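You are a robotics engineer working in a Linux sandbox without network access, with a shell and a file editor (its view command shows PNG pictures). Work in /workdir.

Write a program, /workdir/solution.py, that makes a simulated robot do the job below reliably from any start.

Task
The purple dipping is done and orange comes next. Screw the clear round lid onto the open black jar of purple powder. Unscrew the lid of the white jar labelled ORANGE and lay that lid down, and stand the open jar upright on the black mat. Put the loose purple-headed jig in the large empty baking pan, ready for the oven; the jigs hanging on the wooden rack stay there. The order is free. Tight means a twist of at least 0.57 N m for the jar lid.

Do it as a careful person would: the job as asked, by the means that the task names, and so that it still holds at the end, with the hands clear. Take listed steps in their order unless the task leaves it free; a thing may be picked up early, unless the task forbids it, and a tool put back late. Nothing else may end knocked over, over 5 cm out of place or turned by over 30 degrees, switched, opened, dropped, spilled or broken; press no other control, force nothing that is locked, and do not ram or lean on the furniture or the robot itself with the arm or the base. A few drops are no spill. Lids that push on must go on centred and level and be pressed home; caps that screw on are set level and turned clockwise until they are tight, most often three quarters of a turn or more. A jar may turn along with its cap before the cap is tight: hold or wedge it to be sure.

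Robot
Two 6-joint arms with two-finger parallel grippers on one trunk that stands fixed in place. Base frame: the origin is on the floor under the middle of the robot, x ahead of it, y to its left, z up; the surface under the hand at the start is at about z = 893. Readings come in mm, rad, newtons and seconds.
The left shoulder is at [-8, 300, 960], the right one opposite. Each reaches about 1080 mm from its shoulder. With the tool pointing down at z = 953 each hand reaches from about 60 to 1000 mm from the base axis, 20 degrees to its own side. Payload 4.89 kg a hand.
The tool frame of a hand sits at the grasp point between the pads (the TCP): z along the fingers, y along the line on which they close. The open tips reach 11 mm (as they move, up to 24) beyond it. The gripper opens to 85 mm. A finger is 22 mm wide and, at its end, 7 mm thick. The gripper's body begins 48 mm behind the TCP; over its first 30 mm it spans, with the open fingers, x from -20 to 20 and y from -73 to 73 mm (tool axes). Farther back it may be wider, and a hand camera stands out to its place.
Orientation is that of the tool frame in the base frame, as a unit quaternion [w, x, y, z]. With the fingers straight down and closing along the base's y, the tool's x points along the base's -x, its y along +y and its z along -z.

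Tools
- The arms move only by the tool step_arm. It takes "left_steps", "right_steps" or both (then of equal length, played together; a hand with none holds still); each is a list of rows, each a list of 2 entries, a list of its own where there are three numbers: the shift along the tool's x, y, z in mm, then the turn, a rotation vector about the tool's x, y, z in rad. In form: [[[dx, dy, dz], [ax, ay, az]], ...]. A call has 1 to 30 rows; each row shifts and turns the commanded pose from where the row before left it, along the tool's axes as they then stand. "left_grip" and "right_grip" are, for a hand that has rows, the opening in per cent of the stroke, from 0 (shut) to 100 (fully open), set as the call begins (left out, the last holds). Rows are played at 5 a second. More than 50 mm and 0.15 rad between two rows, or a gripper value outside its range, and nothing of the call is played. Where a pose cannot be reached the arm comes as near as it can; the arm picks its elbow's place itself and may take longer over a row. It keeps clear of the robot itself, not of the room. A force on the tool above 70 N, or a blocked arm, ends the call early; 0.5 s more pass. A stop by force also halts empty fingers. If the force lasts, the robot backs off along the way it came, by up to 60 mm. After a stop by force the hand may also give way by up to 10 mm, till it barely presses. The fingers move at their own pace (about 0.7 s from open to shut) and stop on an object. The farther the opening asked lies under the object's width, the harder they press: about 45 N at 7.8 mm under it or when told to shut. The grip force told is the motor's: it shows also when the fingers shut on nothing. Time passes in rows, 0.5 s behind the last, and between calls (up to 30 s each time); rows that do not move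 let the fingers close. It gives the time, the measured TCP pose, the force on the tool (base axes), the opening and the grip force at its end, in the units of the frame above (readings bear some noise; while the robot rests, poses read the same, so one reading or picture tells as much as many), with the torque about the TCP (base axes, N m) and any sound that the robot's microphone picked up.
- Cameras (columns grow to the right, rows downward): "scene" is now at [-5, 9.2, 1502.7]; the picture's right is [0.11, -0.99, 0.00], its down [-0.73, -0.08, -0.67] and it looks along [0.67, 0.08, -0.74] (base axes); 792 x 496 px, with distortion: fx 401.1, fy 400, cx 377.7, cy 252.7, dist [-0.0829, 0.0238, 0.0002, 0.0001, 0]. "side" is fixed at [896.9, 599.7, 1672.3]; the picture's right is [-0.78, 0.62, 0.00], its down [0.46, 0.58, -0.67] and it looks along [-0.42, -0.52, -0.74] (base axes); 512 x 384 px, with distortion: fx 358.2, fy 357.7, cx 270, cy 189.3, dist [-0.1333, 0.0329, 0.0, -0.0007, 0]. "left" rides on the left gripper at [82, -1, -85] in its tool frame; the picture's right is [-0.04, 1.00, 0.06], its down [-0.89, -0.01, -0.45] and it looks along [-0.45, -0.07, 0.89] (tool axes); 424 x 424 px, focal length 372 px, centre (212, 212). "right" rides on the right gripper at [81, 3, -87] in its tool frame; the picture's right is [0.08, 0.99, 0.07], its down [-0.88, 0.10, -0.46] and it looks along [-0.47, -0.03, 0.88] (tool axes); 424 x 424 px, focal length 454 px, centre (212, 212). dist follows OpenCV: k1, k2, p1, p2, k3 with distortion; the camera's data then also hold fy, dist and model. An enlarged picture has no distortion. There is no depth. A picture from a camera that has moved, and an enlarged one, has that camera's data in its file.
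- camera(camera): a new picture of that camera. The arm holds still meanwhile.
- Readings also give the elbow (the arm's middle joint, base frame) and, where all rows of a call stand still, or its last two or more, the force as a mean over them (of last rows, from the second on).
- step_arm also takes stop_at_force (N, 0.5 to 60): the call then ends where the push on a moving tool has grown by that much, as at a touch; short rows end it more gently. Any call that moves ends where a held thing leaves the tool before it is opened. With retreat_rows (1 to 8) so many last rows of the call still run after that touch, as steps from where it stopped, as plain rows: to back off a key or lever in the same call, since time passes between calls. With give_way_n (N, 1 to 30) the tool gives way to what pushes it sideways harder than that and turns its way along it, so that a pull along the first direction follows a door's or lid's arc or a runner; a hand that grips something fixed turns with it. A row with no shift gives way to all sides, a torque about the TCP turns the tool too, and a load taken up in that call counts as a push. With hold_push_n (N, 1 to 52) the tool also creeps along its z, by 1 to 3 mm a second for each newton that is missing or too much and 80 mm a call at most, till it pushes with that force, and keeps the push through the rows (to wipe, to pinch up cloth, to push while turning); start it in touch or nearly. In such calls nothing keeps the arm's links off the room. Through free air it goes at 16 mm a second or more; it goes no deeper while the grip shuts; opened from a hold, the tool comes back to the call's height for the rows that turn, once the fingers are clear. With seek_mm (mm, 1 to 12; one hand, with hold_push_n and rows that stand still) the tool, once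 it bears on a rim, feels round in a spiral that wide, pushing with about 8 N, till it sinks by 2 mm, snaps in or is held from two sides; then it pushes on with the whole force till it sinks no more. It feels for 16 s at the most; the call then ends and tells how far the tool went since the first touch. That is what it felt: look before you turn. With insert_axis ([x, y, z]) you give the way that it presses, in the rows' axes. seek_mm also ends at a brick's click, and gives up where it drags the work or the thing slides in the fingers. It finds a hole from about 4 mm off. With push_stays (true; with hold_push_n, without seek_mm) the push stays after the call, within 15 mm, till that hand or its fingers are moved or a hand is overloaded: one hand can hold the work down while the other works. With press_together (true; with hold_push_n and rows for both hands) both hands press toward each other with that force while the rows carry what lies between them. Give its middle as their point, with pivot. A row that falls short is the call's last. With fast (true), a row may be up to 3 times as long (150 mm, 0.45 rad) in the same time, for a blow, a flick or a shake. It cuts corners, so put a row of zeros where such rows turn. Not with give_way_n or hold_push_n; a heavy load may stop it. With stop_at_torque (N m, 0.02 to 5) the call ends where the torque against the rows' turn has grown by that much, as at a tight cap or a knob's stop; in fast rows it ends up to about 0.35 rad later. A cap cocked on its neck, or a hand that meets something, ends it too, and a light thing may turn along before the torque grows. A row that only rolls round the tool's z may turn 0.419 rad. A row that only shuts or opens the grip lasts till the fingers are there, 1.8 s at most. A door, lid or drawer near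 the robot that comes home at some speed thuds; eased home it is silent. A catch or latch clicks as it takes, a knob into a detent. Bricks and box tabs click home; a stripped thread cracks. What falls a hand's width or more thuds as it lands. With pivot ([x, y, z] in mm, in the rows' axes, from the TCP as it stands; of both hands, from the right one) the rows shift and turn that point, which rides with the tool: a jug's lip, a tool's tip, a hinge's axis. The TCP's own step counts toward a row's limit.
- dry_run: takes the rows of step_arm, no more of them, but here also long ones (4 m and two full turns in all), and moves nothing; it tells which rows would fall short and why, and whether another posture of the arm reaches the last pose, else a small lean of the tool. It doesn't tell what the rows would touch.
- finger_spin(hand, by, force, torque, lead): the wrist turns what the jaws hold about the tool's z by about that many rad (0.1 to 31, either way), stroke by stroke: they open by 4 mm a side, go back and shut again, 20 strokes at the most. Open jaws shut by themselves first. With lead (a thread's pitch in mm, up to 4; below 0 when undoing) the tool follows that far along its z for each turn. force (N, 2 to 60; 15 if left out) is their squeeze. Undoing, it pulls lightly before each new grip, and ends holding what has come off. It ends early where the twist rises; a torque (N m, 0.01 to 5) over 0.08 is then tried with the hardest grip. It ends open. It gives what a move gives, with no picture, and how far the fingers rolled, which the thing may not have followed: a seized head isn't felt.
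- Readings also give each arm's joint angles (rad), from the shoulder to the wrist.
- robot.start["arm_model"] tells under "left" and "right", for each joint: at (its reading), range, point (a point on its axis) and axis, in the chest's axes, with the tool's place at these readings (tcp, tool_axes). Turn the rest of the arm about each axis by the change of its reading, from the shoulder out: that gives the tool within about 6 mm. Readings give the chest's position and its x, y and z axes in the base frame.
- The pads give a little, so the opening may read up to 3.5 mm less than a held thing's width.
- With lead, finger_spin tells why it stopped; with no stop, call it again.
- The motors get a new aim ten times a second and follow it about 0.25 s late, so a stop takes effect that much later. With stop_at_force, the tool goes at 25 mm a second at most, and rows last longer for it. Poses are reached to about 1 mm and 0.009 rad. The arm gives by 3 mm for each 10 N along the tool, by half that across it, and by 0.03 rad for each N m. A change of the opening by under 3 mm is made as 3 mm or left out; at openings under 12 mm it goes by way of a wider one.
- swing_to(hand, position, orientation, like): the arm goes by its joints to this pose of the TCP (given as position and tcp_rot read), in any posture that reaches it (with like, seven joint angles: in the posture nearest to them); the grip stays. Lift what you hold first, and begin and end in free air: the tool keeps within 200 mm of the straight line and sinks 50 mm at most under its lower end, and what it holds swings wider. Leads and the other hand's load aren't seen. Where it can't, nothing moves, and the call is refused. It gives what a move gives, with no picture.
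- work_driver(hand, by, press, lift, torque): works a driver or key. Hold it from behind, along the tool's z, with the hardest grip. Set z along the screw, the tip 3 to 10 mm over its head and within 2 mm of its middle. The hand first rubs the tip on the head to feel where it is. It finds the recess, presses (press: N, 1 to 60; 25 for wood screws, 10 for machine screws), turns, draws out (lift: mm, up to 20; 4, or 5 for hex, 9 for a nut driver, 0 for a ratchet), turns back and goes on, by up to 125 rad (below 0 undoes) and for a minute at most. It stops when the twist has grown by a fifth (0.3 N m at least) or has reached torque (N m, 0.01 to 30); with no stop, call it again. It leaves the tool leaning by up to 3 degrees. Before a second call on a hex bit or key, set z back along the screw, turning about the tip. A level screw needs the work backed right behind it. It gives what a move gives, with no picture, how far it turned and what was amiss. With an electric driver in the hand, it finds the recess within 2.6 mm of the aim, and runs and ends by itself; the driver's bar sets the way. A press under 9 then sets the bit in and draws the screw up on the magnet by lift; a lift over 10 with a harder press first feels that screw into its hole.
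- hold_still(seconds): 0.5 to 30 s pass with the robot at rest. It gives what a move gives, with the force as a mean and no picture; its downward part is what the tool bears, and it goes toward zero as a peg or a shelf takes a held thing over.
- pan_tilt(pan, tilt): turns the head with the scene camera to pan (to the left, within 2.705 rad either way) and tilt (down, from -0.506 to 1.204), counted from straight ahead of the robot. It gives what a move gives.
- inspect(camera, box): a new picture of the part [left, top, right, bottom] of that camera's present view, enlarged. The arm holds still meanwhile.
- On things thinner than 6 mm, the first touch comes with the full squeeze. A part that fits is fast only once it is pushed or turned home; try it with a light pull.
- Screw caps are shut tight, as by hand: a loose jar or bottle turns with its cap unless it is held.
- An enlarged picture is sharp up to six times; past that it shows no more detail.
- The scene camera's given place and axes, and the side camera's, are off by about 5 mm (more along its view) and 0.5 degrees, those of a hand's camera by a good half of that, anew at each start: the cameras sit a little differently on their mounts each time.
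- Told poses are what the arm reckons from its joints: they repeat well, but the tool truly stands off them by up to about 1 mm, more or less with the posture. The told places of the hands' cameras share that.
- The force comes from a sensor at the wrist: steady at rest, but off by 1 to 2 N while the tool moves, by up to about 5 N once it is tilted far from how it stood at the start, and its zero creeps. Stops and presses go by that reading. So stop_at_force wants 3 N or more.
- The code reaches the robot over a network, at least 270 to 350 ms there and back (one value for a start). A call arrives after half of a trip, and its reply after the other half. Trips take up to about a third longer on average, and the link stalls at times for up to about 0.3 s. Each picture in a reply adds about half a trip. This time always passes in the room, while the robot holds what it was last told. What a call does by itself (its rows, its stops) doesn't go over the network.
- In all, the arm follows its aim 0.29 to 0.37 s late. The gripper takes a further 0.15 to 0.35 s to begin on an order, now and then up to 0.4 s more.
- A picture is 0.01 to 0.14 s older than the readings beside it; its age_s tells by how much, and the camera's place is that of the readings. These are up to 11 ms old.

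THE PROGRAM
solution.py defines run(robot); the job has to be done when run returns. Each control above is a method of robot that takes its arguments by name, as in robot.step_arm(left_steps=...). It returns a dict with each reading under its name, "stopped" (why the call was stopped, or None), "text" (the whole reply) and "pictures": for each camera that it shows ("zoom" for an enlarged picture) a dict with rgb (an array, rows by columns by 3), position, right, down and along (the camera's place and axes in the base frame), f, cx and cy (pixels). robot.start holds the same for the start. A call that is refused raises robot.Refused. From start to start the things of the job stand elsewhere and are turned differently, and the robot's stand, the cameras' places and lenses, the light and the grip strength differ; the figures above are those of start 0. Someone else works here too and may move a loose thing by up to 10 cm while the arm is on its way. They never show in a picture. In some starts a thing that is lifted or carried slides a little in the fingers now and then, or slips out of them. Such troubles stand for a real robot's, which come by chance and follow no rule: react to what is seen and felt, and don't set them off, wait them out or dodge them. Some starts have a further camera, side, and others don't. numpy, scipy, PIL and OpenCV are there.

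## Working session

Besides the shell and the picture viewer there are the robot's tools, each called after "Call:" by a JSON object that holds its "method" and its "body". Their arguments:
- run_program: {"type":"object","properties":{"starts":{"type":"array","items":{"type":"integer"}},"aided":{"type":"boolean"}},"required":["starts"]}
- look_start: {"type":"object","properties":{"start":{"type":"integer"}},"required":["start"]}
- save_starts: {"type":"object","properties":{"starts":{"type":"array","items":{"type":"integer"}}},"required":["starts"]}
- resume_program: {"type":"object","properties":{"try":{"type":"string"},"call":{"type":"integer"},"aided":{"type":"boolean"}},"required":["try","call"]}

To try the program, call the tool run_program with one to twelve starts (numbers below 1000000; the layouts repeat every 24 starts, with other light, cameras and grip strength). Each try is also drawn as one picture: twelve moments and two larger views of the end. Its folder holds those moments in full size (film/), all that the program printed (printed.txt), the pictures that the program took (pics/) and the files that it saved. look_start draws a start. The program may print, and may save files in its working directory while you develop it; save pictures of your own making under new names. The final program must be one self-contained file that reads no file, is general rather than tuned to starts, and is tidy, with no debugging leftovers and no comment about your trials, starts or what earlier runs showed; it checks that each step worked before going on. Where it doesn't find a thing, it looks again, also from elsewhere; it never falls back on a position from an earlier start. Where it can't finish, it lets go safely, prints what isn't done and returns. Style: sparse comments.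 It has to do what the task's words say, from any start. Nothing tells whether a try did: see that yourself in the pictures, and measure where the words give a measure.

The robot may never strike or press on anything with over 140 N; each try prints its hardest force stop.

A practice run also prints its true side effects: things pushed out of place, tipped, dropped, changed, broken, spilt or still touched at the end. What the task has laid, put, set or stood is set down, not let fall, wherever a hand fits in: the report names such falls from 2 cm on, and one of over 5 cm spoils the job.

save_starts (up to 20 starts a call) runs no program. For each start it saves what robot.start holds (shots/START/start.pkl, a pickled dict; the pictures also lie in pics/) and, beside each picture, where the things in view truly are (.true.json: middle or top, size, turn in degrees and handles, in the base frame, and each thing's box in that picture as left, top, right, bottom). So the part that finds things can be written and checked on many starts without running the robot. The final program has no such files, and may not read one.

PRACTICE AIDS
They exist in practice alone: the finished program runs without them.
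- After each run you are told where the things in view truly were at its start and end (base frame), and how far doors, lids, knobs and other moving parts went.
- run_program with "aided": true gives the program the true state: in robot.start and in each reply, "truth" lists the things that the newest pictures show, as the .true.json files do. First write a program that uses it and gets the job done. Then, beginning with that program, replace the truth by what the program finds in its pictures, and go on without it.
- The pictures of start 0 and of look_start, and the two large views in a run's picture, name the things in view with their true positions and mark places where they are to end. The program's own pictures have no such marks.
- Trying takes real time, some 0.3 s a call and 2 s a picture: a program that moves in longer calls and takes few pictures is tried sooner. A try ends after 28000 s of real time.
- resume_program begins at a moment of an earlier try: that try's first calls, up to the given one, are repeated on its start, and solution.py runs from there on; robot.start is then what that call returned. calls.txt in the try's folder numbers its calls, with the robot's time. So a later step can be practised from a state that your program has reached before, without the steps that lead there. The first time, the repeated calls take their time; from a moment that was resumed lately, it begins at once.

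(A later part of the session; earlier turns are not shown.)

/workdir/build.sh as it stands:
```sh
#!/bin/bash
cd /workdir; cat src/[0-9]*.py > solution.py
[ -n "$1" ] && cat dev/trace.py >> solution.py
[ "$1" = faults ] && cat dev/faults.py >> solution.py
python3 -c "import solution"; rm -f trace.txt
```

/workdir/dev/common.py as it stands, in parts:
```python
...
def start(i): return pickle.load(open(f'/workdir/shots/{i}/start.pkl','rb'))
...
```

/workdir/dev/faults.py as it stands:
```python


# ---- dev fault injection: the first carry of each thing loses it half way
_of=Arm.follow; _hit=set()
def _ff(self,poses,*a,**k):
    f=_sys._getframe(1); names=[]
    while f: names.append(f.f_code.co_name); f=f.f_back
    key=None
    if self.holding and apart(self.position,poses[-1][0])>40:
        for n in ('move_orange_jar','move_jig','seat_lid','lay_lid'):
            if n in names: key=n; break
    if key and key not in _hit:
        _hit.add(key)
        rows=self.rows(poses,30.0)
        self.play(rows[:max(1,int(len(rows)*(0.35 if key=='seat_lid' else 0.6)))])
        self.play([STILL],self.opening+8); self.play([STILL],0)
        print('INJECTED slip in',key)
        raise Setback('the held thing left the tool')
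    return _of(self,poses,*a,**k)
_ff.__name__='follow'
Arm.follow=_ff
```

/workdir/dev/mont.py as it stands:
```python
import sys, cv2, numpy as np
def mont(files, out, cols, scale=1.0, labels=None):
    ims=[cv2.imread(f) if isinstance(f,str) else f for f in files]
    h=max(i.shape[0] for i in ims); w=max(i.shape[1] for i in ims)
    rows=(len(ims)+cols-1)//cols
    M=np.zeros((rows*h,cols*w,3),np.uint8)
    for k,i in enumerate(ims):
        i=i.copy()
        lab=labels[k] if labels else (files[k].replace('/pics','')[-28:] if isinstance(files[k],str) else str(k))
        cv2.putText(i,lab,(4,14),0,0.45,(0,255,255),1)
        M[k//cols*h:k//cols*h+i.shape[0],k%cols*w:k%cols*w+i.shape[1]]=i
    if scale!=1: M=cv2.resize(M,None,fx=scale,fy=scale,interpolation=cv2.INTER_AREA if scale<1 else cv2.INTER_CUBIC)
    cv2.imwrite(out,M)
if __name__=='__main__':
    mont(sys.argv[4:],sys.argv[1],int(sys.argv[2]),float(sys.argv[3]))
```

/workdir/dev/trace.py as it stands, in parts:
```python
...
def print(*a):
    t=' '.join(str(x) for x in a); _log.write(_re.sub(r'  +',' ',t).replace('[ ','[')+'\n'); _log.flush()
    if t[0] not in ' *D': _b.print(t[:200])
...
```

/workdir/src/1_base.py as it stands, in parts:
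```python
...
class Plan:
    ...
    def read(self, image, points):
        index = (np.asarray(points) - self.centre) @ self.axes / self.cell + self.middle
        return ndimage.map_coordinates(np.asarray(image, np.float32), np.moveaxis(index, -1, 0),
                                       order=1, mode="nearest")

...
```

View /workdir/view/a.png

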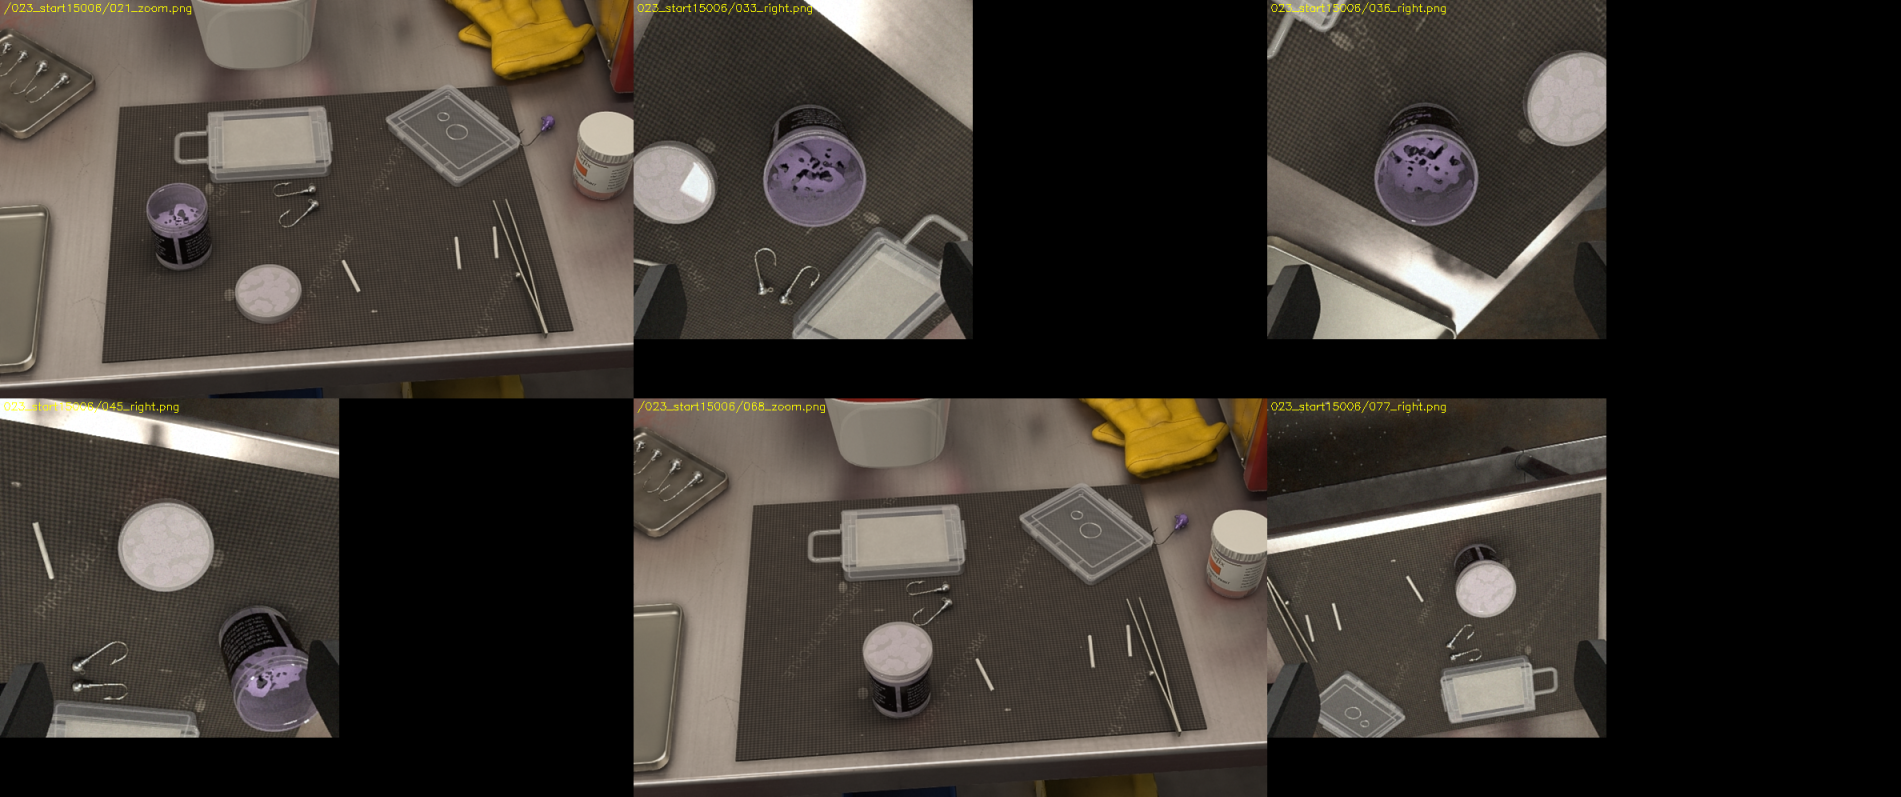

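```bash
cd /workdir && cat > dev/seatstats.py <<'E'
import glob,re,numpy as np
def vec(s): return np.array([float(x) for x in s.split()])
for f in sorted(glob.glob('runs/0*/trace.txt')):
    if int(f[5:8])<16: continue
    L=open(f).read().split('\n'); rim=hang=None; taps=[]; out=[]
    for l in L:
        m=re.match(r'\* feel Disc\[([^\]]*)\] r([\d.]+)',l)
        if m: rim=vec(m[1]); r=float(m[2])
        m=re.match(r'\* pick_up ([\d.]+)',l)
        if m: hang=float(m[1])
        if 'touch<seat_lid' in l:
            p=vec(re.search(r'\[([^\]]*)\]',l)[1]); g=re.search(r'gap (\S+)',l)[1]
            taps.append((p[2]-rim[2]-hang,'STOP' in l,g))
        elif taps and 'seat_lid' not in l and '>>' not in l:
            out.append('%d taps: '%len(taps)+' '.join('%.1f%s'%(t[0],'' if t[1] else '!') for t in taps[-7:])+' g'+taps[-1][2]+' r%.1f'%r); taps=[]
    print(f[5:-10],' | '.join(out))
E
python3 dev/seatstats.py
cp solution.py /tmp/dev_solution.py
cat > solution.py <<'E'
import numpy as np
def run(robot):
    print('\n'.join(l for l in robot.start['text'].split('\n') if not l.startswith(('left','chest','head','right_j','right_e')))[:700])
    p=robot.camera(camera='scene')['pictures']['scene']
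    robot.camera(camera='right')
    d=np.array(robot.start['right_position'])-[0,0,25]-p['position']
    u=p['f']*(d@p['right'])/(d@p['along'])+p['cx']; v=p['f']*(d@p['down'])/(d@p['along'])+p['cy']
    robot.inspect(camera='scene',box=[int(u-60),int(v-45),int(u+60),int(v+45)])
E
```

```text
016_start126 1 taps: -5.3 g56.8/71 r24.9
016_start136 1 taps: -5.7 g64.8/47 r29.9
016_start141 1 taps: -5.7 g64.8/44 r29.6
016_start143 1 taps: -6.3 g65.7/35 r29.7
016_start148 3 taps: -1.3 -1.6 -7.0 g65.3/58 r30.5
016_start4 1 taps: -5.9 g65.5/60 r31.2
017_start120 2 taps: -0.3 -6.4 g65.1/81 r30.2
017_start123 2 taps: -0.8 -6.4 g66.1/81 r30.0
017_start127 1 taps: -5.8 g57.5/55 r26.0
017_start129 1 taps: -5.7 g63.6/90 r29.1
017_start134 1 taps: -5.2 g59.3/39 r26.1
017_start139 1 taps: -6.6 g64.0/40 r29.9
018_start123 1 taps: -6.4 g66.1/81 r30.1
018_start127 2 taps: -0.4 -5.6 g57.5/55 r26.0
018_start129 1 taps: -5.7 g64.0/89 r29.1
018_start134 1 taps: -5.8 g59.3/40 r26.1
018_start139 1 taps: -10.7 g64.0/39 r30.0
019_start1008 1 taps: -5.9 g65.1/94 r30.9
019_start10089 1 taps: -6.1 g63.5/68 r28.7
019_start11098 1 taps: -6.1 g64.7/70 r30.6
019_start12107 1 taps: -5.5 g57.6/72 r25.7
019_start2017 1 taps: -6.4 g64.7/91 r30.1
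019_start3026 1 taps: -6.1 g63.1/85 r29.2
019_start4035 1 taps: -6.3 g66.0/88 r30.1
019_start5044 1 taps: -6.7 g65.5/81 r29.5
019_start6053 1 taps: -6.6 g66.4/84 r31.3
019_start7062 1 taps: -5.7 g57.1/71 r24.9
019_start8071 1 taps: -5.6 g57.6/84 r25.1
019_start9080 1 taps: -5.6 g59.1/55 r26.7
021_start48013 25 taps: -0.4 -0.5 -0.3 -0.3 -0.3 -0.2 -0.1 g59.6/48 r25.8 | 3 taps: -0.3 -0.2 -5.6 g59.6/48 r25.9
021_start840022 1 taps: -5.6 g57.2/66 r24.7
022_start301 1 taps: -5.0 g59.5/68 r25.9
022_start3026 1 taps: -6.1 g63.1/86 r29.2
022_start310 3 taps: -0.1 -0.1 -5.3 g57.2/60 r26.3
022_start319 2 taps: -0.3 -5.2 g57.6/62 r25.6
022_start356 2 taps: -0.3 -6.5 g66.3/70 r32.0
022_start48013 2 taps: -0.2 -5.7 g59.6/48 r25.8
024_start15006 1 taps: -5.4 g57.2/34 r25.4
024_start517 1 taps: -11.9 g58.9/40 r26.0
```

Call:
{"method": "resume_program", "body": {"try": "023_start15006", "call": 42}}

```text
start 15006: the program ran to its end; ended at 110 s after 3 calls; force stops 0; side effects: jar purple/cap is still touched; picture: runs/025_start15006/film.png
truly, at the start (base frame, mm): powder paint jar middle [598.0, 161.0, 786.0], turned 92.0 degrees; powder paint jar middle [698.0, -222.0, 784.0], turned -167.0 degrees; black bench mat top [652.0, 37.0, 756.0], turned -174.0 degrees; freshly painted jig middle [759.0, -167.0, 758.0], turned -173.0 degrees; baking pan middle [538.0, 401.0, 760.0], turned -83.0 degrees; jar lid middle [698.0, -222.0, 812.0], turned -167.0 degrees; tweezers leg middle [580.0, -144.0, 760.0], turned to -0.0 degrees (shut 0.0, open 4.0); long tweezers middle [588.0, -135.0, 759.0], turned 10.0 degrees; jar lid middle [548.0, 81.0, 760.0], turned -174.0 degrees; spare masking pin middle [614.0, -118.0, 757.0], turned -90.0 degrees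; foam-lined jig box lid middle [725.0, 90.0, 775.0], turned to -0.0 degrees (shut 0.0, open 150.0); hard foam pad middle [725.0, 94.0, 764.0], turned -173.0 degrees; foam-lined jig box middle [723.0, 111.0, 763.0], turned -173.0 degrees; ball jig middle [643.0, 61.0, 758.0], turned -130.0 degrees; spare masking pin middle [601.0, -84.0, 757.0], turned -88.0 degrees; ball jig middle [673.0, 66.0, 758.0], turned -168.0 degrees
truly, at the end (base frame, mm): powder paint jar middle [598.0, 160.0, 786.0], turned 92.0 degrees; powder paint jar middle [698.0, -222.0, 784.0], turned -167.0 degrees; black bench mat top [652.0, 37.0, 756.0], turned -174.0 degrees; baking pan middle [538.0, 401.0, 760.0], turned -83.0 degrees; jar lid middle [598.0, 160.0, 817.0], turned -166.0 degrees; ball jig middle [643.0, 61.0, 758.0], turned -130.0 degrees; ball jig middle [673.0, 66.0, 758.0], turned -168.0 degrees; bench mat middle [653.0, 35.0, 754.0], turned -173.0 degrees; foam-lined jig box lid middle [725.0, 90.0, 775.0], turned to -0.0 degrees (shut 0.0, open 150.0); hard foam pad middle [725.0, 94.0, 764.0], turned -173.0 degrees; foam-lined jig box middle [723.0, 111.0, 763.0], turned -173.0 degrees; spare masking pin middle [572.0, 11.0, 757.0], turned -66.0 degrees; heavy ball jig middle [804.0, 326.0, 760.0], turned -127.0 degrees; flat parts box middle [747.0, -85.0, 760.0], turned -140.0 degrees; flat parts box lid middle [749.0, -87.0, 770.0], turned to -0.0 degrees (shut 0.0, open 150.0); heavy ball jig middle [819.0, 348.0, 760.0], turned -111.0 degrees
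truly, parts that move: tweezers leg turns from 0 (shut) to 4 (open) degrees: -0 at the start, -0 to -0 on the way, -0 at the end; foam-lined jig box lid turns from 0 (shut) to 150 (open) degrees: -0 at the start, -0 to -0 on the way, -0 at the end; left oven door turns from 0 (shut) to 105 (open) degrees: 0 at the start, 0 to 0 on the way, 0 at the end; flat parts box lid turns from 0 (shut) to 150 (open) degrees: -0 at the start, -0 to -0 on the way, -0 at the end; forceps handle turns from 0 (shut) to 30 (open) degrees: -0 at the start, -0 to -0 on the way, -0 at the end; extinguisher strap turns from 0 (shut) to 110 (open) degrees: 0 at the start, 0 to 0 on the way, 0 at the end; fan switch turns from 0 (shut) to 50 (open) degrees: -0 at the start, -0 to -0 on the way, -0 at the end
time: 107.9
right_position: [597.5, 160.4, 821.7]
right_tcp_rot: [0.002, -0.17, 0.985, 0.0]
right_ft_force: [0.9, -0.4, -0.2]
right_torque: [0.08, 0.14, 0.01]
right_finger_gap: 56.5
right_finger_force: 32.1
right joints allow a turn about the tool's z of: [2.618, -3.316]
```

```bash
cd /workdir
cp solution.py dev/probe.py; ./build.sh; ls runs/025_start15006/pics; python3 dev/mont.py view/a.png 2 1 $(ls runs/025_start15006/pics/*right.png | tail -1) runs/025_start15006/pics/*zoom.png
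```

```text
059_scene.json
059_scene.png
060_right.json
060_right.png
061_zoom.json
061_zoom.png
```

View /workdir/view/a.png

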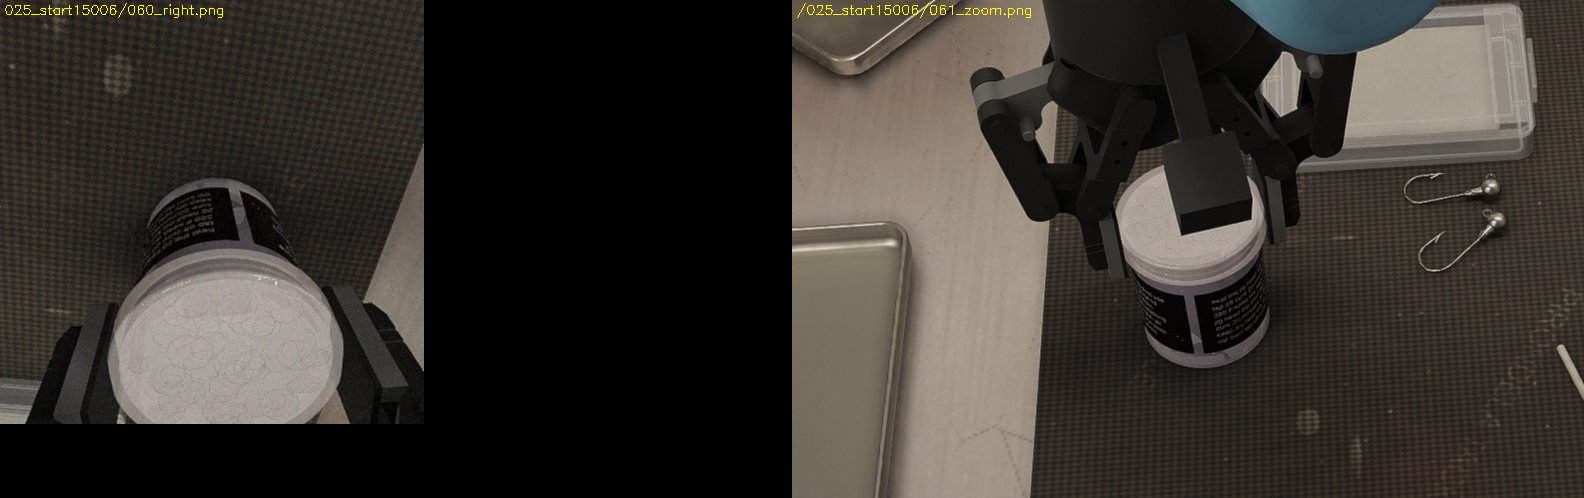

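```bash
cd /workdir && cp dev/probe.py solution.py
```

```text
(no output)
```

Call:
{"method": "resume_program", "body": {"try": "023_start517", "call": 63}}

```text
start 517: the program ran to its end; ended at 147 s after 3 calls; force stops 0; side effects: jar purple/cap is still touched; picture: runs/026_start517/film.png
truly, at the start (base frame, mm): powder paint jar middle [609.0, -56.0, 922.0], turned 45.0 degrees; powder paint jar middle [719.0, -268.0, 920.0], turned 176.0 degrees; black bench mat top [677.0, 14.0, 891.0], turned -174.0 degrees; freshly painted jig middle [789.0, -197.0, 893.0], turned -173.0 degrees; baking pan middle [572.0, 394.0, 896.0], turned 99.0 degrees; tweezers leg middle [602.0, -175.0, 896.0], turned to -0.0 degrees (shut 0.0, open 4.0); long tweezers middle [610.0, -166.0, 895.0], turned 10.0 degrees; jar lid middle [719.0, -268.0, 949.0], turned 176.0 degrees; jar lid middle [569.0, 60.0, 896.0], turned -174.0 degrees; spare masking pin middle [638.0, -148.0, 892.0], turned -90.0 degrees; spare masking pin middle [624.0, -112.0, 892.0], turned -87.0 degrees; spare masking pin middle [594.0, -14.0, 892.0], turned -66.0 degrees; ball jig middle [668.0, 39.0, 894.0], turned -130.0 degrees; bench mat middle [677.0, 12.0, 889.0], turned -173.0 degrees; ball jig middle [699.0, 45.0, 894.0], turned -168.0 degrees; left oven door middle [852.0, -422.0, 1059.0], turned to 0.0 degrees (shut 0.0, open 105.0)
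truly, at the end (base frame, mm): powder paint jar middle [609.0, -56.0, 922.0], turned 45.0 degrees; powder paint jar middle [719.0, -268.0, 920.0], turned 176.0 degrees; black bench mat top [677.0, 14.0, 891.0], turned -174.0 degrees; freshly painted jig middle [789.0, -197.0, 893.0], turned -173.0 degrees; baking pan middle [572.0, 394.0, 896.0], turned 99.0 degrees; jar lid middle [609.0, -55.0, 960.0], turned -174.0 degrees; spare masking pin middle [594.0, -14.0, 892.0], turned -66.0 degrees; spare masking pin middle [624.0, -112.0, 892.0], turned -87.0 degrees; spare masking pin middle [638.0, -148.0, 892.0], turned -90.0 degrees; bench mat middle [677.0, 12.0, 889.0], turned -173.0 degrees; ball jig middle [668.0, 39.0, 894.0], turned -130.0 degrees; long tweezers middle [610.0, -166.0, 895.0], turned 10.0 degrees; tweezers leg middle [602.0, -175.0, 896.0], turned to -0.0 degrees (shut 0.0, open 4.0); ball jig middle [699.0, 45.0, 894.0], turned -168.0 degrees; flat parts box lid middle [778.0, -115.0, 907.0], turned to -0.0 degrees (shut 0.0, open 150.0); flat parts box middle [776.0, -113.0, 896.0], turned -140.0 degrees
truly, parts that move: tweezers leg turns from 0 (shut) to 4 (open) degrees: -0 at the start, -0 to -0 on the way, -0 at the end; left oven door turns from 0 (shut) to 105 (open) degrees: 0 at the start, 0 to 0 on the way, 0 at the end; fan switch turns from 0 (shut) to 50 (open) degrees: -0 at the start, -0 to -0 on the way, -0 at the end; flat parts box lid turns from 0 (shut) to 150 (open) degrees: -0 at the start, -0 to -0 on the way, -0 at the end; forceps handle turns from 0 (shut) to 30 (open) degrees: -0 at the start, -0 to -0 on the way, -0 at the end; foam-lined jig box lid turns from 0 (shut) to 150 (open) degrees: -0 at the start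, -0 to -0 on the way, -0 at the end
time: 145.2
right_position: [608.7, -55.4, 969.6]
right_tcp_rot: [0.0, 0.175, 0.985, 0.001]
right_ft_force: [0.0, -0.1, 1.2]
right_torque: [0.04, 0.0, 0.01]
right_finger_gap: 58.9
right_finger_force: 40.9
right joints allow a turn about the tool's z of: [2.269, -3.665]
stopped in row 9 (right hand): the force on the tool changed by as much as was asked; the commanded pose now lies on the row's line, as far along as the tool got
```

Call:
{"method": "resume_program", "body": {"try": "023_start517", "call": 71}}

```text
start 517: the program ran to its end; ended at 165 s after 3 calls; force stops 0; side effects: jar purple is still touched; picture: runs/027_start517/film.png
truly, at the start (base frame, mm): powder paint jar middle [609.0, -56.0, 922.0], turned 45.0 degrees; powder paint jar middle [719.0, -268.0, 920.0], turned 176.0 degrees; black bench mat top [677.0, 14.0, 891.0], turned -174.0 degrees; freshly painted jig middle [789.0, -197.0, 893.0], turned -173.0 degrees; baking pan middle [572.0, 394.0, 896.0], turned 99.0 degrees; tweezers leg middle [602.0, -175.0, 896.0], turned to -0.0 degrees (shut 0.0, open 4.0); long tweezers middle [610.0, -166.0, 895.0], turned 10.0 degrees; jar lid middle [719.0, -268.0, 949.0], turned 176.0 degrees; jar lid middle [569.0, 60.0, 896.0], turned -174.0 degrees; spare masking pin middle [638.0, -148.0, 892.0], turned -90.0 degrees; spare masking pin middle [624.0, -112.0, 892.0], turned -87.0 degrees; spare masking pin middle [594.0, -14.0, 892.0], turned -66.0 degrees; ball jig middle [668.0, 39.0, 894.0], turned -130.0 degrees; bench mat middle [677.0, 12.0, 889.0], turned -173.0 degrees; ball jig middle [699.0, 45.0, 894.0], turned -168.0 degrees; left oven door middle [852.0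, -422.0, 1059.0], turned to 0.0 degrees (shut 0.0, open 105.0)
truly, at the end (base frame, mm): powder paint jar middle [608.0, -56.0, 922.0], turned 45.0 degrees; powder paint jar middle [719.0, -268.0, 920.0], turned 176.0 degrees; black bench mat top [677.0, 14.0, 891.0], turned -174.0 degrees; freshly painted jig middle [789.0, -197.0, 893.0], turned -173.0 degrees; baking pan middle [572.0, 394.0, 896.0], turned 99.0 degrees; jar lid middle [608.0, -56.0, 954.0], turned -173.0 degrees; spare masking pin middle [594.0, -14.0, 892.0], turned -66.0 degrees; spare masking pin middle [624.0, -112.0, 892.0], turned -87.0 degrees; bench mat middle [677.0, 12.0, 889.0], turned -173.0 degrees; spare masking pin middle [638.0, -148.0, 892.0], turned -90.0 degrees; long tweezers middle [610.0, -166.0, 895.0], turned 10.0 degrees; tweezers leg middle [602.0, -175.0, 896.0], turned to -0.0 degrees (shut 0.0, open 4.0); flat parts box middle [776.0, -113.0, 896.0], turned -140.0 degrees; flat parts box lid middle [778.0, -115.0, 907.0], turned to -0.0 degrees (shut 0.0, open 150.0); foam-lined jig box lid middle [753.0, 70.0, 913.0], turned to -0.0 degrees (shut 0.0, open 150.0); split ring middle [783.0, -118.0, 895.0], turned -174.0 degrees
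truly, parts that move: tweezers leg turns from 0 (shut) to 4 (open) degrees: -0 at the start, -0 to -0 on the way, -0 at the end; left oven door turns from 0 (shut) to 105 (open) degrees: 0 at the start, 0 to 0 on the way, 0 at the end; flat parts box lid turns from 0 (shut) to 150 (open) degrees: -0 at the start, -0 to -0 on the way, -0 at the end; foam-lined jig box lid turns from 0 (shut) to 150 (open) degrees: -0 at the start, -0 to -0 on the way, -0 at the end
time: 163.6
right_position: [608.9, -55.4, 974.3]
right_tcp_rot: [0.0, 0.799, -0.601, -0.001]
right_ft_force: [0.0, 0.1, 0.3]
right_torque: [0.0, 0.0, 0.0]
right_finger_gap: 71.8
right_finger_force: 0.0
right joints allow a turn about the tool's z of: [4.538, -1.571]
```

```bash
cd /workdir && ./build.sh; python3 dev/mont.py view/a.png 2 1 runs/026_start517/pics/*right.png runs/026_start517/pics/*zoom.png runs/027_start517/pics/*right.png runs/027_start517/pics/*zoom.png
```

```text
(no output)
```

View /workdir/view/a.png

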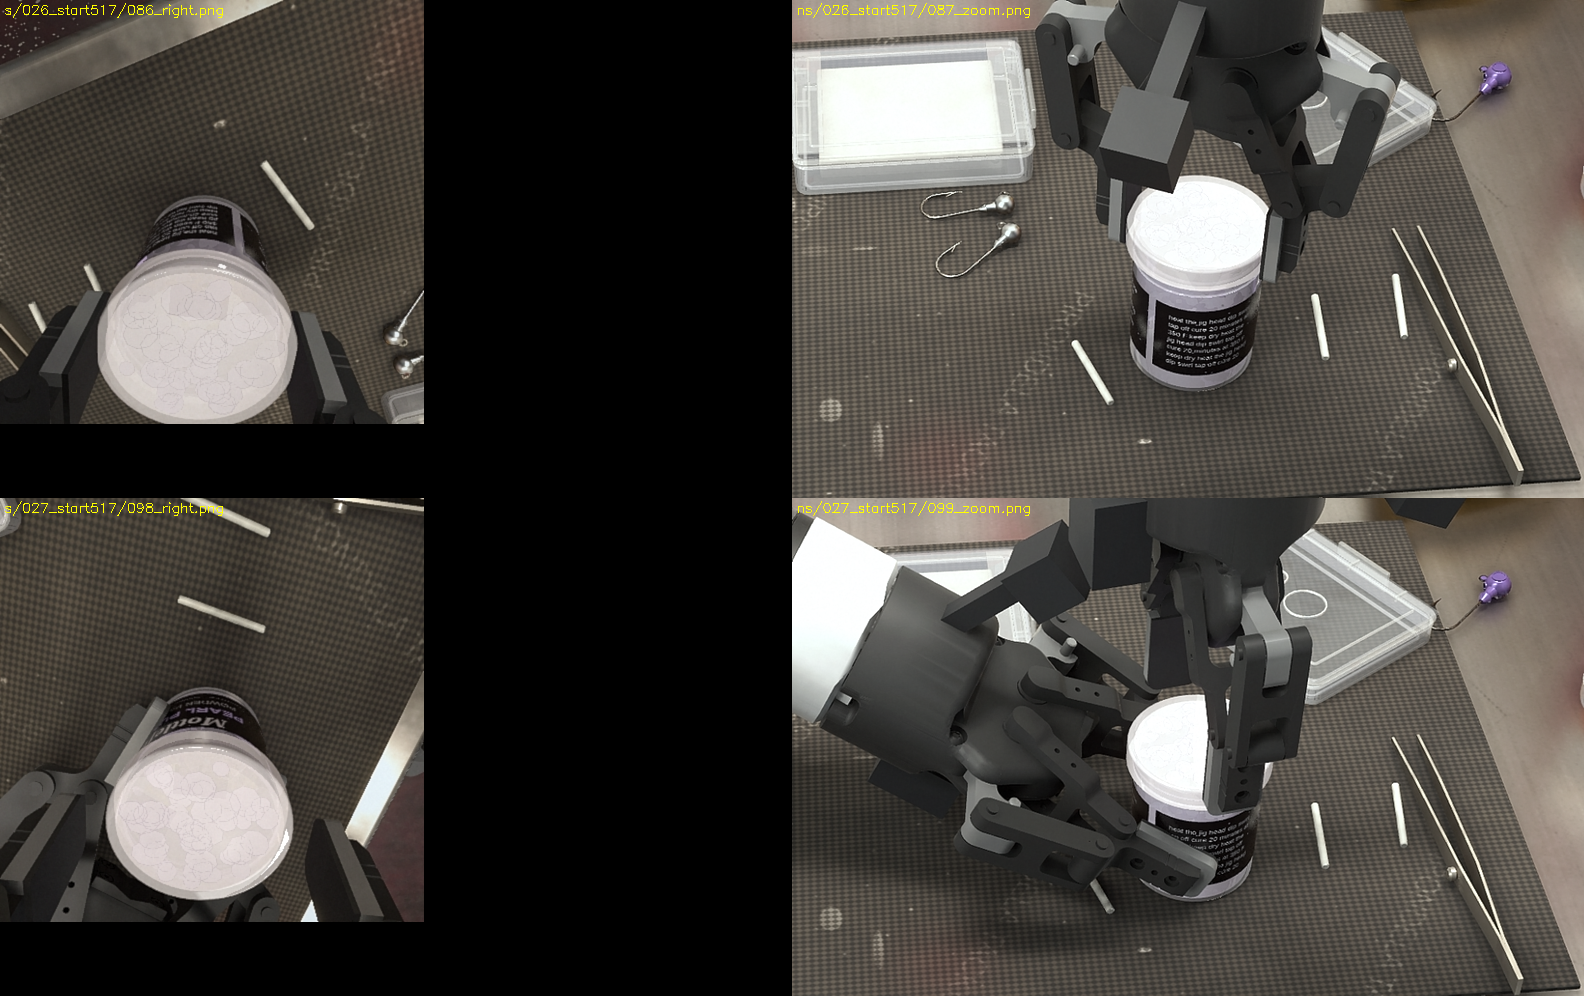

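```bash
cd /workdir && cp dev/probe.py solution.py
```

```text
(no output)
```

Call:
{"method": "resume_program", "body": {"try": "023_start517", "call": 66}}

```text
start 517: the program ran to its end; ended at 152 s after 3 calls; force stops 0; side effects: the hand isn't clear of jar purple/cap; picture: runs/028_start517/film.png
truly, at the start (base frame, mm): powder paint jar middle [609.0, -56.0, 922.0], turned 45.0 degrees; powder paint jar middle [719.0, -268.0, 920.0], turned 176.0 degrees; black bench mat top [677.0, 14.0, 891.0], turned -174.0 degrees; freshly painted jig middle [789.0, -197.0, 893.0], turned -173.0 degrees; baking pan middle [572.0, 394.0, 896.0], turned 99.0 degrees; tweezers leg middle [602.0, -175.0, 896.0], turned to -0.0 degrees (shut 0.0, open 4.0); long tweezers middle [610.0, -166.0, 895.0], turned 10.0 degrees; jar lid middle [719.0, -268.0, 949.0], turned 176.0 degrees; jar lid middle [569.0, 60.0, 896.0], turned -174.0 degrees; spare masking pin middle [638.0, -148.0, 892.0], turned -90.0 degrees; spare masking pin middle [624.0, -112.0, 892.0], turned -87.0 degrees; spare masking pin middle [594.0, -14.0, 892.0], turned -66.0 degrees; ball jig middle [668.0, 39.0, 894.0], turned -130.0 degrees; bench mat middle [677.0, 12.0, 889.0], turned -173.0 degrees; ball jig middle [699.0, 45.0, 894.0], turned -168.0 degrees; left oven door middle [852.0, -422.0, 1059.0], turned to 0.0 degrees (shut 0.0, open 105.0)
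truly, at the end (base frame, mm): powder paint jar middle [609.0, -56.0, 922.0], turned 45.0 degrees; powder paint jar middle [719.0, -268.0, 920.0], turned 176.0 degrees; black bench mat top [677.0, 14.0, 891.0], turned -174.0 degrees; freshly painted jig middle [789.0, -197.0, 893.0], turned -173.0 degrees; baking pan middle [572.0, 394.0, 896.0], turned 99.0 degrees; jar lid middle [609.0, -56.0, 954.0], turned -172.0 degrees; spare masking pin middle [594.0, -14.0, 892.0], turned -66.0 degrees; spare masking pin middle [624.0, -112.0, 892.0], turned -87.0 degrees; spare masking pin middle [638.0, -148.0, 892.0], turned -90.0 degrees; bench mat middle [677.0, 12.0, 889.0], turned -173.0 degrees; ball jig middle [668.0, 39.0, 894.0], turned -130.0 degrees; long tweezers middle [610.0, -166.0, 895.0], turned 10.0 degrees; tweezers leg middle [602.0, -175.0, 896.0], turned to -0.0 degrees (shut 0.0, open 4.0); ball jig middle [699.0, 45.0, 894.0], turned -168.0 degrees; flat parts box lid middle [778.0, -115.0, 907.0], turned to -0.0 degrees (shut 0.0, open 150.0); flat parts box middle [776.0, -113.0, 896.0], turned -140.0 degrees
truly, parts that move: tweezers leg turns from 0 (shut) to 4 (open) degrees: -0 at the start, -0 to -0 on the way, -0 at the end; left oven door turns from 0 (shut) to 105 (open) degrees: 0 at the start, 0 to 0 on the way, 0 at the end; flat parts box lid turns from 0 (shut) to 150 (open) degrees: -0 at the start, -0 to -0 on the way, -0 at the end; foam-lined jig box lid turns from 0 (shut) to 150 (open) degrees: -0 at the start, -0 to -0 on the way, -0 at the end
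time: 150.6
right_position: [608.5, -55.2, 974.1]
right_tcp_rot: [0.001, -0.629, 0.778, 0.002]
right_ft_force: [0.2, -0.1, -0.3]
right_torque: [0.03, 0.01, 0.01]
right_finger_gap: 71.8
right_finger_force: 0.0
right joints allow a turn about the tool's z of: [4.014, -1.92]
```

Call:
{"method": "resume_program", "body": {"try": "023_start517", "call": 72}}

```text
start 517: the program ran to its end; ended at 167 s after 3 calls; force stops 0; side effects: jar purple is still touched; jar purple/cap is still touched; picture: runs/029_start517/film.png
truly, at the start (base frame, mm): powder paint jar middle [609.0, -56.0, 922.0], turned 45.0 degrees; powder paint jar middle [719.0, -268.0, 920.0], turned 176.0 degrees; black bench mat top [677.0, 14.0, 891.0], turned -174.0 degrees; freshly painted jig middle [789.0, -197.0, 893.0], turned -173.0 degrees; baking pan middle [572.0, 394.0, 896.0], turned 99.0 degrees; tweezers leg middle [602.0, -175.0, 896.0], turned to -0.0 degrees (shut 0.0, open 4.0); long tweezers middle [610.0, -166.0, 895.0], turned 10.0 degrees; jar lid middle [719.0, -268.0, 949.0], turned 176.0 degrees; jar lid middle [569.0, 60.0, 896.0], turned -174.0 degrees; spare masking pin middle [638.0, -148.0, 892.0], turned -90.0 degrees; spare masking pin middle [624.0, -112.0, 892.0], turned -87.0 degrees; spare masking pin middle [594.0, -14.0, 892.0], turned -66.0 degrees; ball jig middle [668.0, 39.0, 894.0], turned -130.0 degrees; bench mat middle [677.0, 12.0, 889.0], turned -173.0 degrees; ball jig middle [699.0, 45.0, 894.0], turned -168.0 degrees; left oven door middle [852.0, -422.0, 1059.0], turned to 0.0 degrees (shut 0.0, open 105.0)
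truly, at the end (base frame, mm): powder paint jar middle [609.0, -56.0, 922.0], turned 45.0 degrees; powder paint jar middle [719.0, -268.0, 920.0], turned 176.0 degrees; black bench mat top [677.0, 14.0, 891.0], turned -174.0 degrees; freshly painted jig middle [789.0, -197.0, 893.0], turned -173.0 degrees; baking pan middle [572.0, 394.0, 896.0], turned 99.0 degrees; jar lid middle [609.0, -56.0, 954.0], turned -173.0 degrees; spare masking pin middle [594.0, -14.0, 892.0], turned -66.0 degrees; spare masking pin middle [624.0, -112.0, 892.0], turned -87.0 degrees; bench mat middle [677.0, 12.0, 889.0], turned -173.0 degrees; ball jig middle [668.0, 39.0, 894.0], turned -130.0 degrees; spare masking pin middle [638.0, -148.0, 892.0], turned -90.0 degrees; long tweezers middle [610.0, -166.0, 895.0], turned 10.0 degrees; tweezers leg middle [602.0, -175.0, 896.0], turned to -0.0 degrees (shut 0.0, open 4.0); flat parts box middle [776.0, -113.0, 896.0], turned -140.0 degrees; flat parts box lid middle [778.0, -115.0, 907.0], turned to -0.0 degrees (shut 0.0, open 150.0); foam-lined jig box lid middle [753.0, 70.0, 913.0], turned to -0.0 degrees (shut 0.0, open 150.0)
truly, parts that move: tweezers leg turns from 0 (shut) to 4 (open) degrees: -0 at the start, -0 to -0 on the way, -0 at the end; left oven door turns from 0 (shut) to 105 (open) degrees: 0 at the start, 0 to 0 on the way, 0 at the end; flat parts box lid turns from 0 (shut) to 150 (open) degrees: -0 at the start, -0 to -0 on the way, -0 at the end; foam-lined jig box lid turns from 0 (shut) to 150 (open) degrees: -0 at the start, -0 to -0 on the way, -0 at the end
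time: 165.8
right_position: [608.6, -55.4, 974.5]
right_tcp_rot: [0.001, 0.799, -0.602, -0.002]
right_ft_force: [-0.3, 0.0, 0.0]
right_mean force: [-0.35, -0.08, 0.15]
right_torque: [0.0, 0.01, 0.0]
right_finger_gap: 58.9
right_finger_force: 41.5
right joints allow a turn about the tool's z of: [4.538, -1.571]
```

```bash
cd /workdir && ./build.sh; python3 dev/mont.py view/a.png 2 1 runs/028_start517/pics/*right.png runs/028_start517/pics/*zoom.png runs/029_start517/pics/*right.png runs/029_start517/pics/*zoom.png
```

```text
(no output)
```

View /workdir/view/a.png

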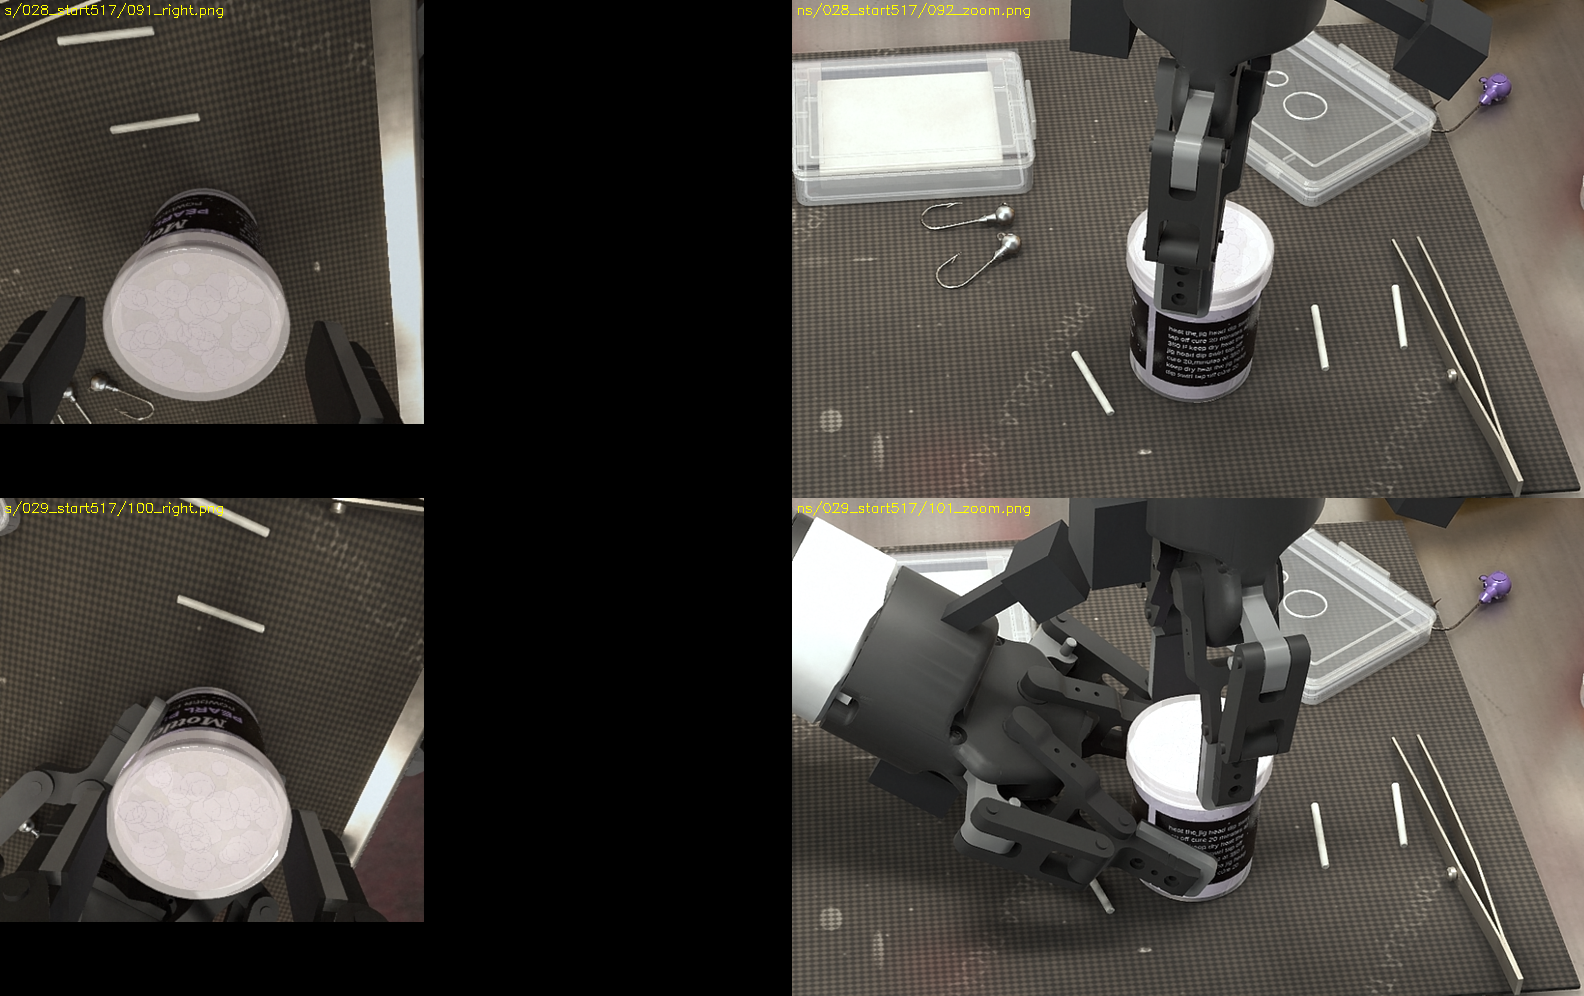

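```bash
cd /workdir
sed -n 24,42p runs/023_start517/calls.txt | tr '\n' ';'; cp dev/probe.py solution.py
```

```text
24 67.6 s step_arm;25 67.9 s camera;26 73.6 s step_arm;27 73.9 s camera;28 77.4 s step_arm;29 77.7 s camera;30 79.9 s step_arm;31 81.2 s step_arm;32 84.8 s step_arm;33 85.9 s step_arm;34 87.0 s step_arm;35 89.7 s step_arm;36 90.0 s camera;37 94.3 s step_arm;38 96.4 s step_arm;39 98.6 s step_arm;40 99.9 s step_arm;41 102.2 s step_arm;42 103.8 s step_arm;
```

Call:
{"method": "resume_program", "body": {"try": "023_start517", "call": 32}}

```text
start 517: the program ran to its end; ended at 86 s after 3 calls; force stops 0; side effects: jar purple is still touched; picture: runs/030_start517/film.png
truly, at the start (base frame, mm): powder paint jar middle [609.0, -56.0, 922.0], turned 45.0 degrees; powder paint jar middle [719.0, -268.0, 920.0], turned 176.0 degrees; black bench mat top [677.0, 14.0, 891.0], turned -174.0 degrees; freshly painted jig middle [789.0, -197.0, 893.0], turned -173.0 degrees; baking pan middle [572.0, 394.0, 896.0], turned 99.0 degrees; tweezers leg middle [602.0, -175.0, 896.0], turned to -0.0 degrees (shut 0.0, open 4.0); long tweezers middle [610.0, -166.0, 895.0], turned 10.0 degrees; jar lid middle [719.0, -268.0, 949.0], turned 176.0 degrees; jar lid middle [569.0, 60.0, 896.0], turned -174.0 degrees; spare masking pin middle [638.0, -148.0, 892.0], turned -90.0 degrees; spare masking pin middle [624.0, -112.0, 892.0], turned -87.0 degrees; spare masking pin middle [594.0, -14.0, 892.0], turned -66.0 degrees; ball jig middle [668.0, 39.0, 894.0], turned -130.0 degrees; bench mat middle [677.0, 12.0, 889.0], turned -173.0 degrees; ball jig middle [699.0, 45.0, 894.0], turned -168.0 degrees; left oven door middle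 [852.0, -422.0, 1059.0], turned to 0.0 degrees (shut 0.0, open 105.0)
truly, at the end (base frame, mm): powder paint jar middle [609.0, -56.0, 922.0], turned 45.0 degrees; powder paint jar middle [719.0, -268.0, 920.0], turned 176.0 degrees; black bench mat top [677.0, 14.0, 891.0], turned -174.0 degrees; freshly painted jig middle [789.0, -197.0, 893.0], turned -173.0 degrees; baking pan middle [572.0, 394.0, 896.0], turned 99.0 degrees; spare masking pin middle [594.0, -14.0, 892.0], turned -66.0 degrees; spare masking pin middle [624.0, -112.0, 892.0], turned -87.0 degrees; spare masking pin middle [638.0, -148.0, 892.0], turned -90.0 degrees; bench mat middle [677.0, 12.0, 889.0], turned -173.0 degrees; ball jig middle [668.0, 39.0, 894.0], turned -130.0 degrees; long tweezers middle [610.0, -166.0, 895.0], turned 10.0 degrees; tweezers leg middle [602.0, -175.0, 896.0], turned to -0.0 degrees (shut 0.0, open 4.0); jar lid middle [569.0, 60.0, 896.0], turned -174.0 degrees; ball jig middle [699.0, 45.0, 894.0], turned -168.0 degrees; flat parts box lid middle [778.0, -115.0, 907.0], turned to -0.0 degrees (shut 0.0, open 150.0); flat parts box middle [776.0, -113.0, 896.0], turned -140.0 degrees
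truly, parts that move: tweezers leg turns from 0 (shut) to 4 (open) degrees: -0 at the start, -0 to -0 on the way, -0 at the end; left oven door turns from 0 (shut) to 105 (open) degrees: 0 at the start, 0 to 0 on the way, 0 at the end; fan switch turns from 0 (shut) to 50 (open) degrees: -0 at the start, -0 to -0 on the way, -0 at the end; flat parts box lid turns from 0 (shut) to 150 (open) degrees: -0 at the start, -0 to -0 on the way, -0 at the end; forceps handle turns from 0 (shut) to 30 (open) degrees: -0 at the start, -0 to -0 on the way, -0 at the end; foam-lined jig box lid turns from 0 (shut) to 150 (open) degrees: -0 at the start, -0 to -0 on the way, -0 at the end
time: 84.8
right_position: [609.7, -56.2, 976.0]
right_tcp_rot: [-0.004, -0.384, 0.923, -0.001]
right_ft_force: [-0.4, 0.1, 0.8]
right_torque: [-0.01, -0.03, 0.0]
right_finger_gap: 43.3
right_finger_force: 0.0
right joints allow a turn about the tool's z of: [3.316, -2.618]
stopped in row 14 (right hand): the force on the tool changed by as much as was asked; the commanded pose now lies on the row's line, as far along as the tool got
```

Call:
{"method": "resume_program", "body": {"try": "023_start517", "call": 45}}

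```text
start 517: the program ran to its end; ended at 112 s after 3 calls; force stops 0; side effects: jar purple/cap is still touched; picture: runs/031_start517/film.png
truly, at the start (base frame, mm): powder paint jar middle [609.0, -56.0, 922.0], turned 45.0 degrees; powder paint jar middle [719.0, -268.0, 920.0], turned 176.0 degrees; black bench mat top [677.0, 14.0, 891.0], turned -174.0 degrees; freshly painted jig middle [789.0, -197.0, 893.0], turned -173.0 degrees; baking pan middle [572.0, 394.0, 896.0], turned 99.0 degrees; tweezers leg middle [602.0, -175.0, 896.0], turned to -0.0 degrees (shut 0.0, open 4.0); long tweezers middle [610.0, -166.0, 895.0], turned 10.0 degrees; jar lid middle [719.0, -268.0, 949.0], turned 176.0 degrees; jar lid middle [569.0, 60.0, 896.0], turned -174.0 degrees; spare masking pin middle [638.0, -148.0, 892.0], turned -90.0 degrees; spare masking pin middle [624.0, -112.0, 892.0], turned -87.0 degrees; spare masking pin middle [594.0, -14.0, 892.0], turned -66.0 degrees; ball jig middle [668.0, 39.0, 894.0], turned -130.0 degrees; bench mat middle [677.0, 12.0, 889.0], turned -173.0 degrees; ball jig middle [699.0, 45.0, 894.0], turned -168.0 degrees; left oven door middle [852.0, -422.0, 1059.0], turned to 0.0 degrees (shut 0.0, open 105.0)
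truly, at the end (base frame, mm): powder paint jar middle [609.0, -56.0, 922.0], turned 45.0 degrees; powder paint jar middle [719.0, -268.0, 920.0], turned 176.0 degrees; black bench mat top [677.0, 14.0, 891.0], turned -174.0 degrees; freshly painted jig middle [789.0, -197.0, 893.0], turned -173.0 degrees; baking pan middle [572.0, 394.0, 896.0], turned 99.0 degrees; jar lid middle [610.0, -55.0, 960.0], turned -174.0 degrees; spare masking pin middle [594.0, -14.0, 892.0], turned -66.0 degrees; spare masking pin middle [624.0, -112.0, 892.0], turned -87.0 degrees; spare masking pin middle [638.0, -148.0, 892.0], turned -90.0 degrees; bench mat middle [677.0, 12.0, 889.0], turned -173.0 degrees; ball jig middle [668.0, 39.0, 894.0], turned -130.0 degrees; long tweezers middle [610.0, -166.0, 895.0], turned 10.0 degrees; tweezers leg middle [602.0, -175.0, 896.0], turned to -0.0 degrees (shut 0.0, open 4.0); ball jig middle [699.0, 45.0, 894.0], turned -168.0 degrees; flat parts box lid middle [778.0, -115.0, 907.0], turned to -0.0 degrees (shut 0.0, open 150.0); flat parts box middle [776.0, -113.0, 896.0], turned -140.0 degrees
truly, parts that move: tweezers leg turns from 0 (shut) to 4 (open) degrees: -0 at the start, -0 to -0 on the way, -0 at the end; left oven door turns from 0 (shut) to 105 (open) degrees: 0 at the start, 0 to 0 on the way, 0 at the end; flat parts box lid turns from 0 (shut) to 150 (open) degrees: -0 at the start, -0 to -0 on the way, -0 at the end; foam-lined jig box lid turns from 0 (shut) to 150 (open) degrees: -0 at the start, -0 to -0 on the way, -0 at the end
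time: 110.8
right_position: [609.7, -55.4, 974.5]
right_tcp_rot: [0.001, 0.175, 0.984, 0.003]
right_ft_force: [-0.3, -0.1, 0.6]
right_torque: [0.04, -0.03, 0.0]
right_finger_gap: 58.9
right_finger_force: 41.5
right joints allow a turn about the tool's z of: [2.269, -3.665]
stopped in row 13 (right hand): the force on the tool changed by as much as was asked; the commanded pose now lies on the row's line, as far along as the tool got
```

```bash
cd /workdir && ./build.sh; python3 dev/mont.py view/a.png 2 0.8 runs/030_start517/pics/*right.png runs/030_start517/pics/*zoom.png runs/031_start517/pics/*right.png runs/031_start517/pics/*zoom.png
```

```text
(no output)
```

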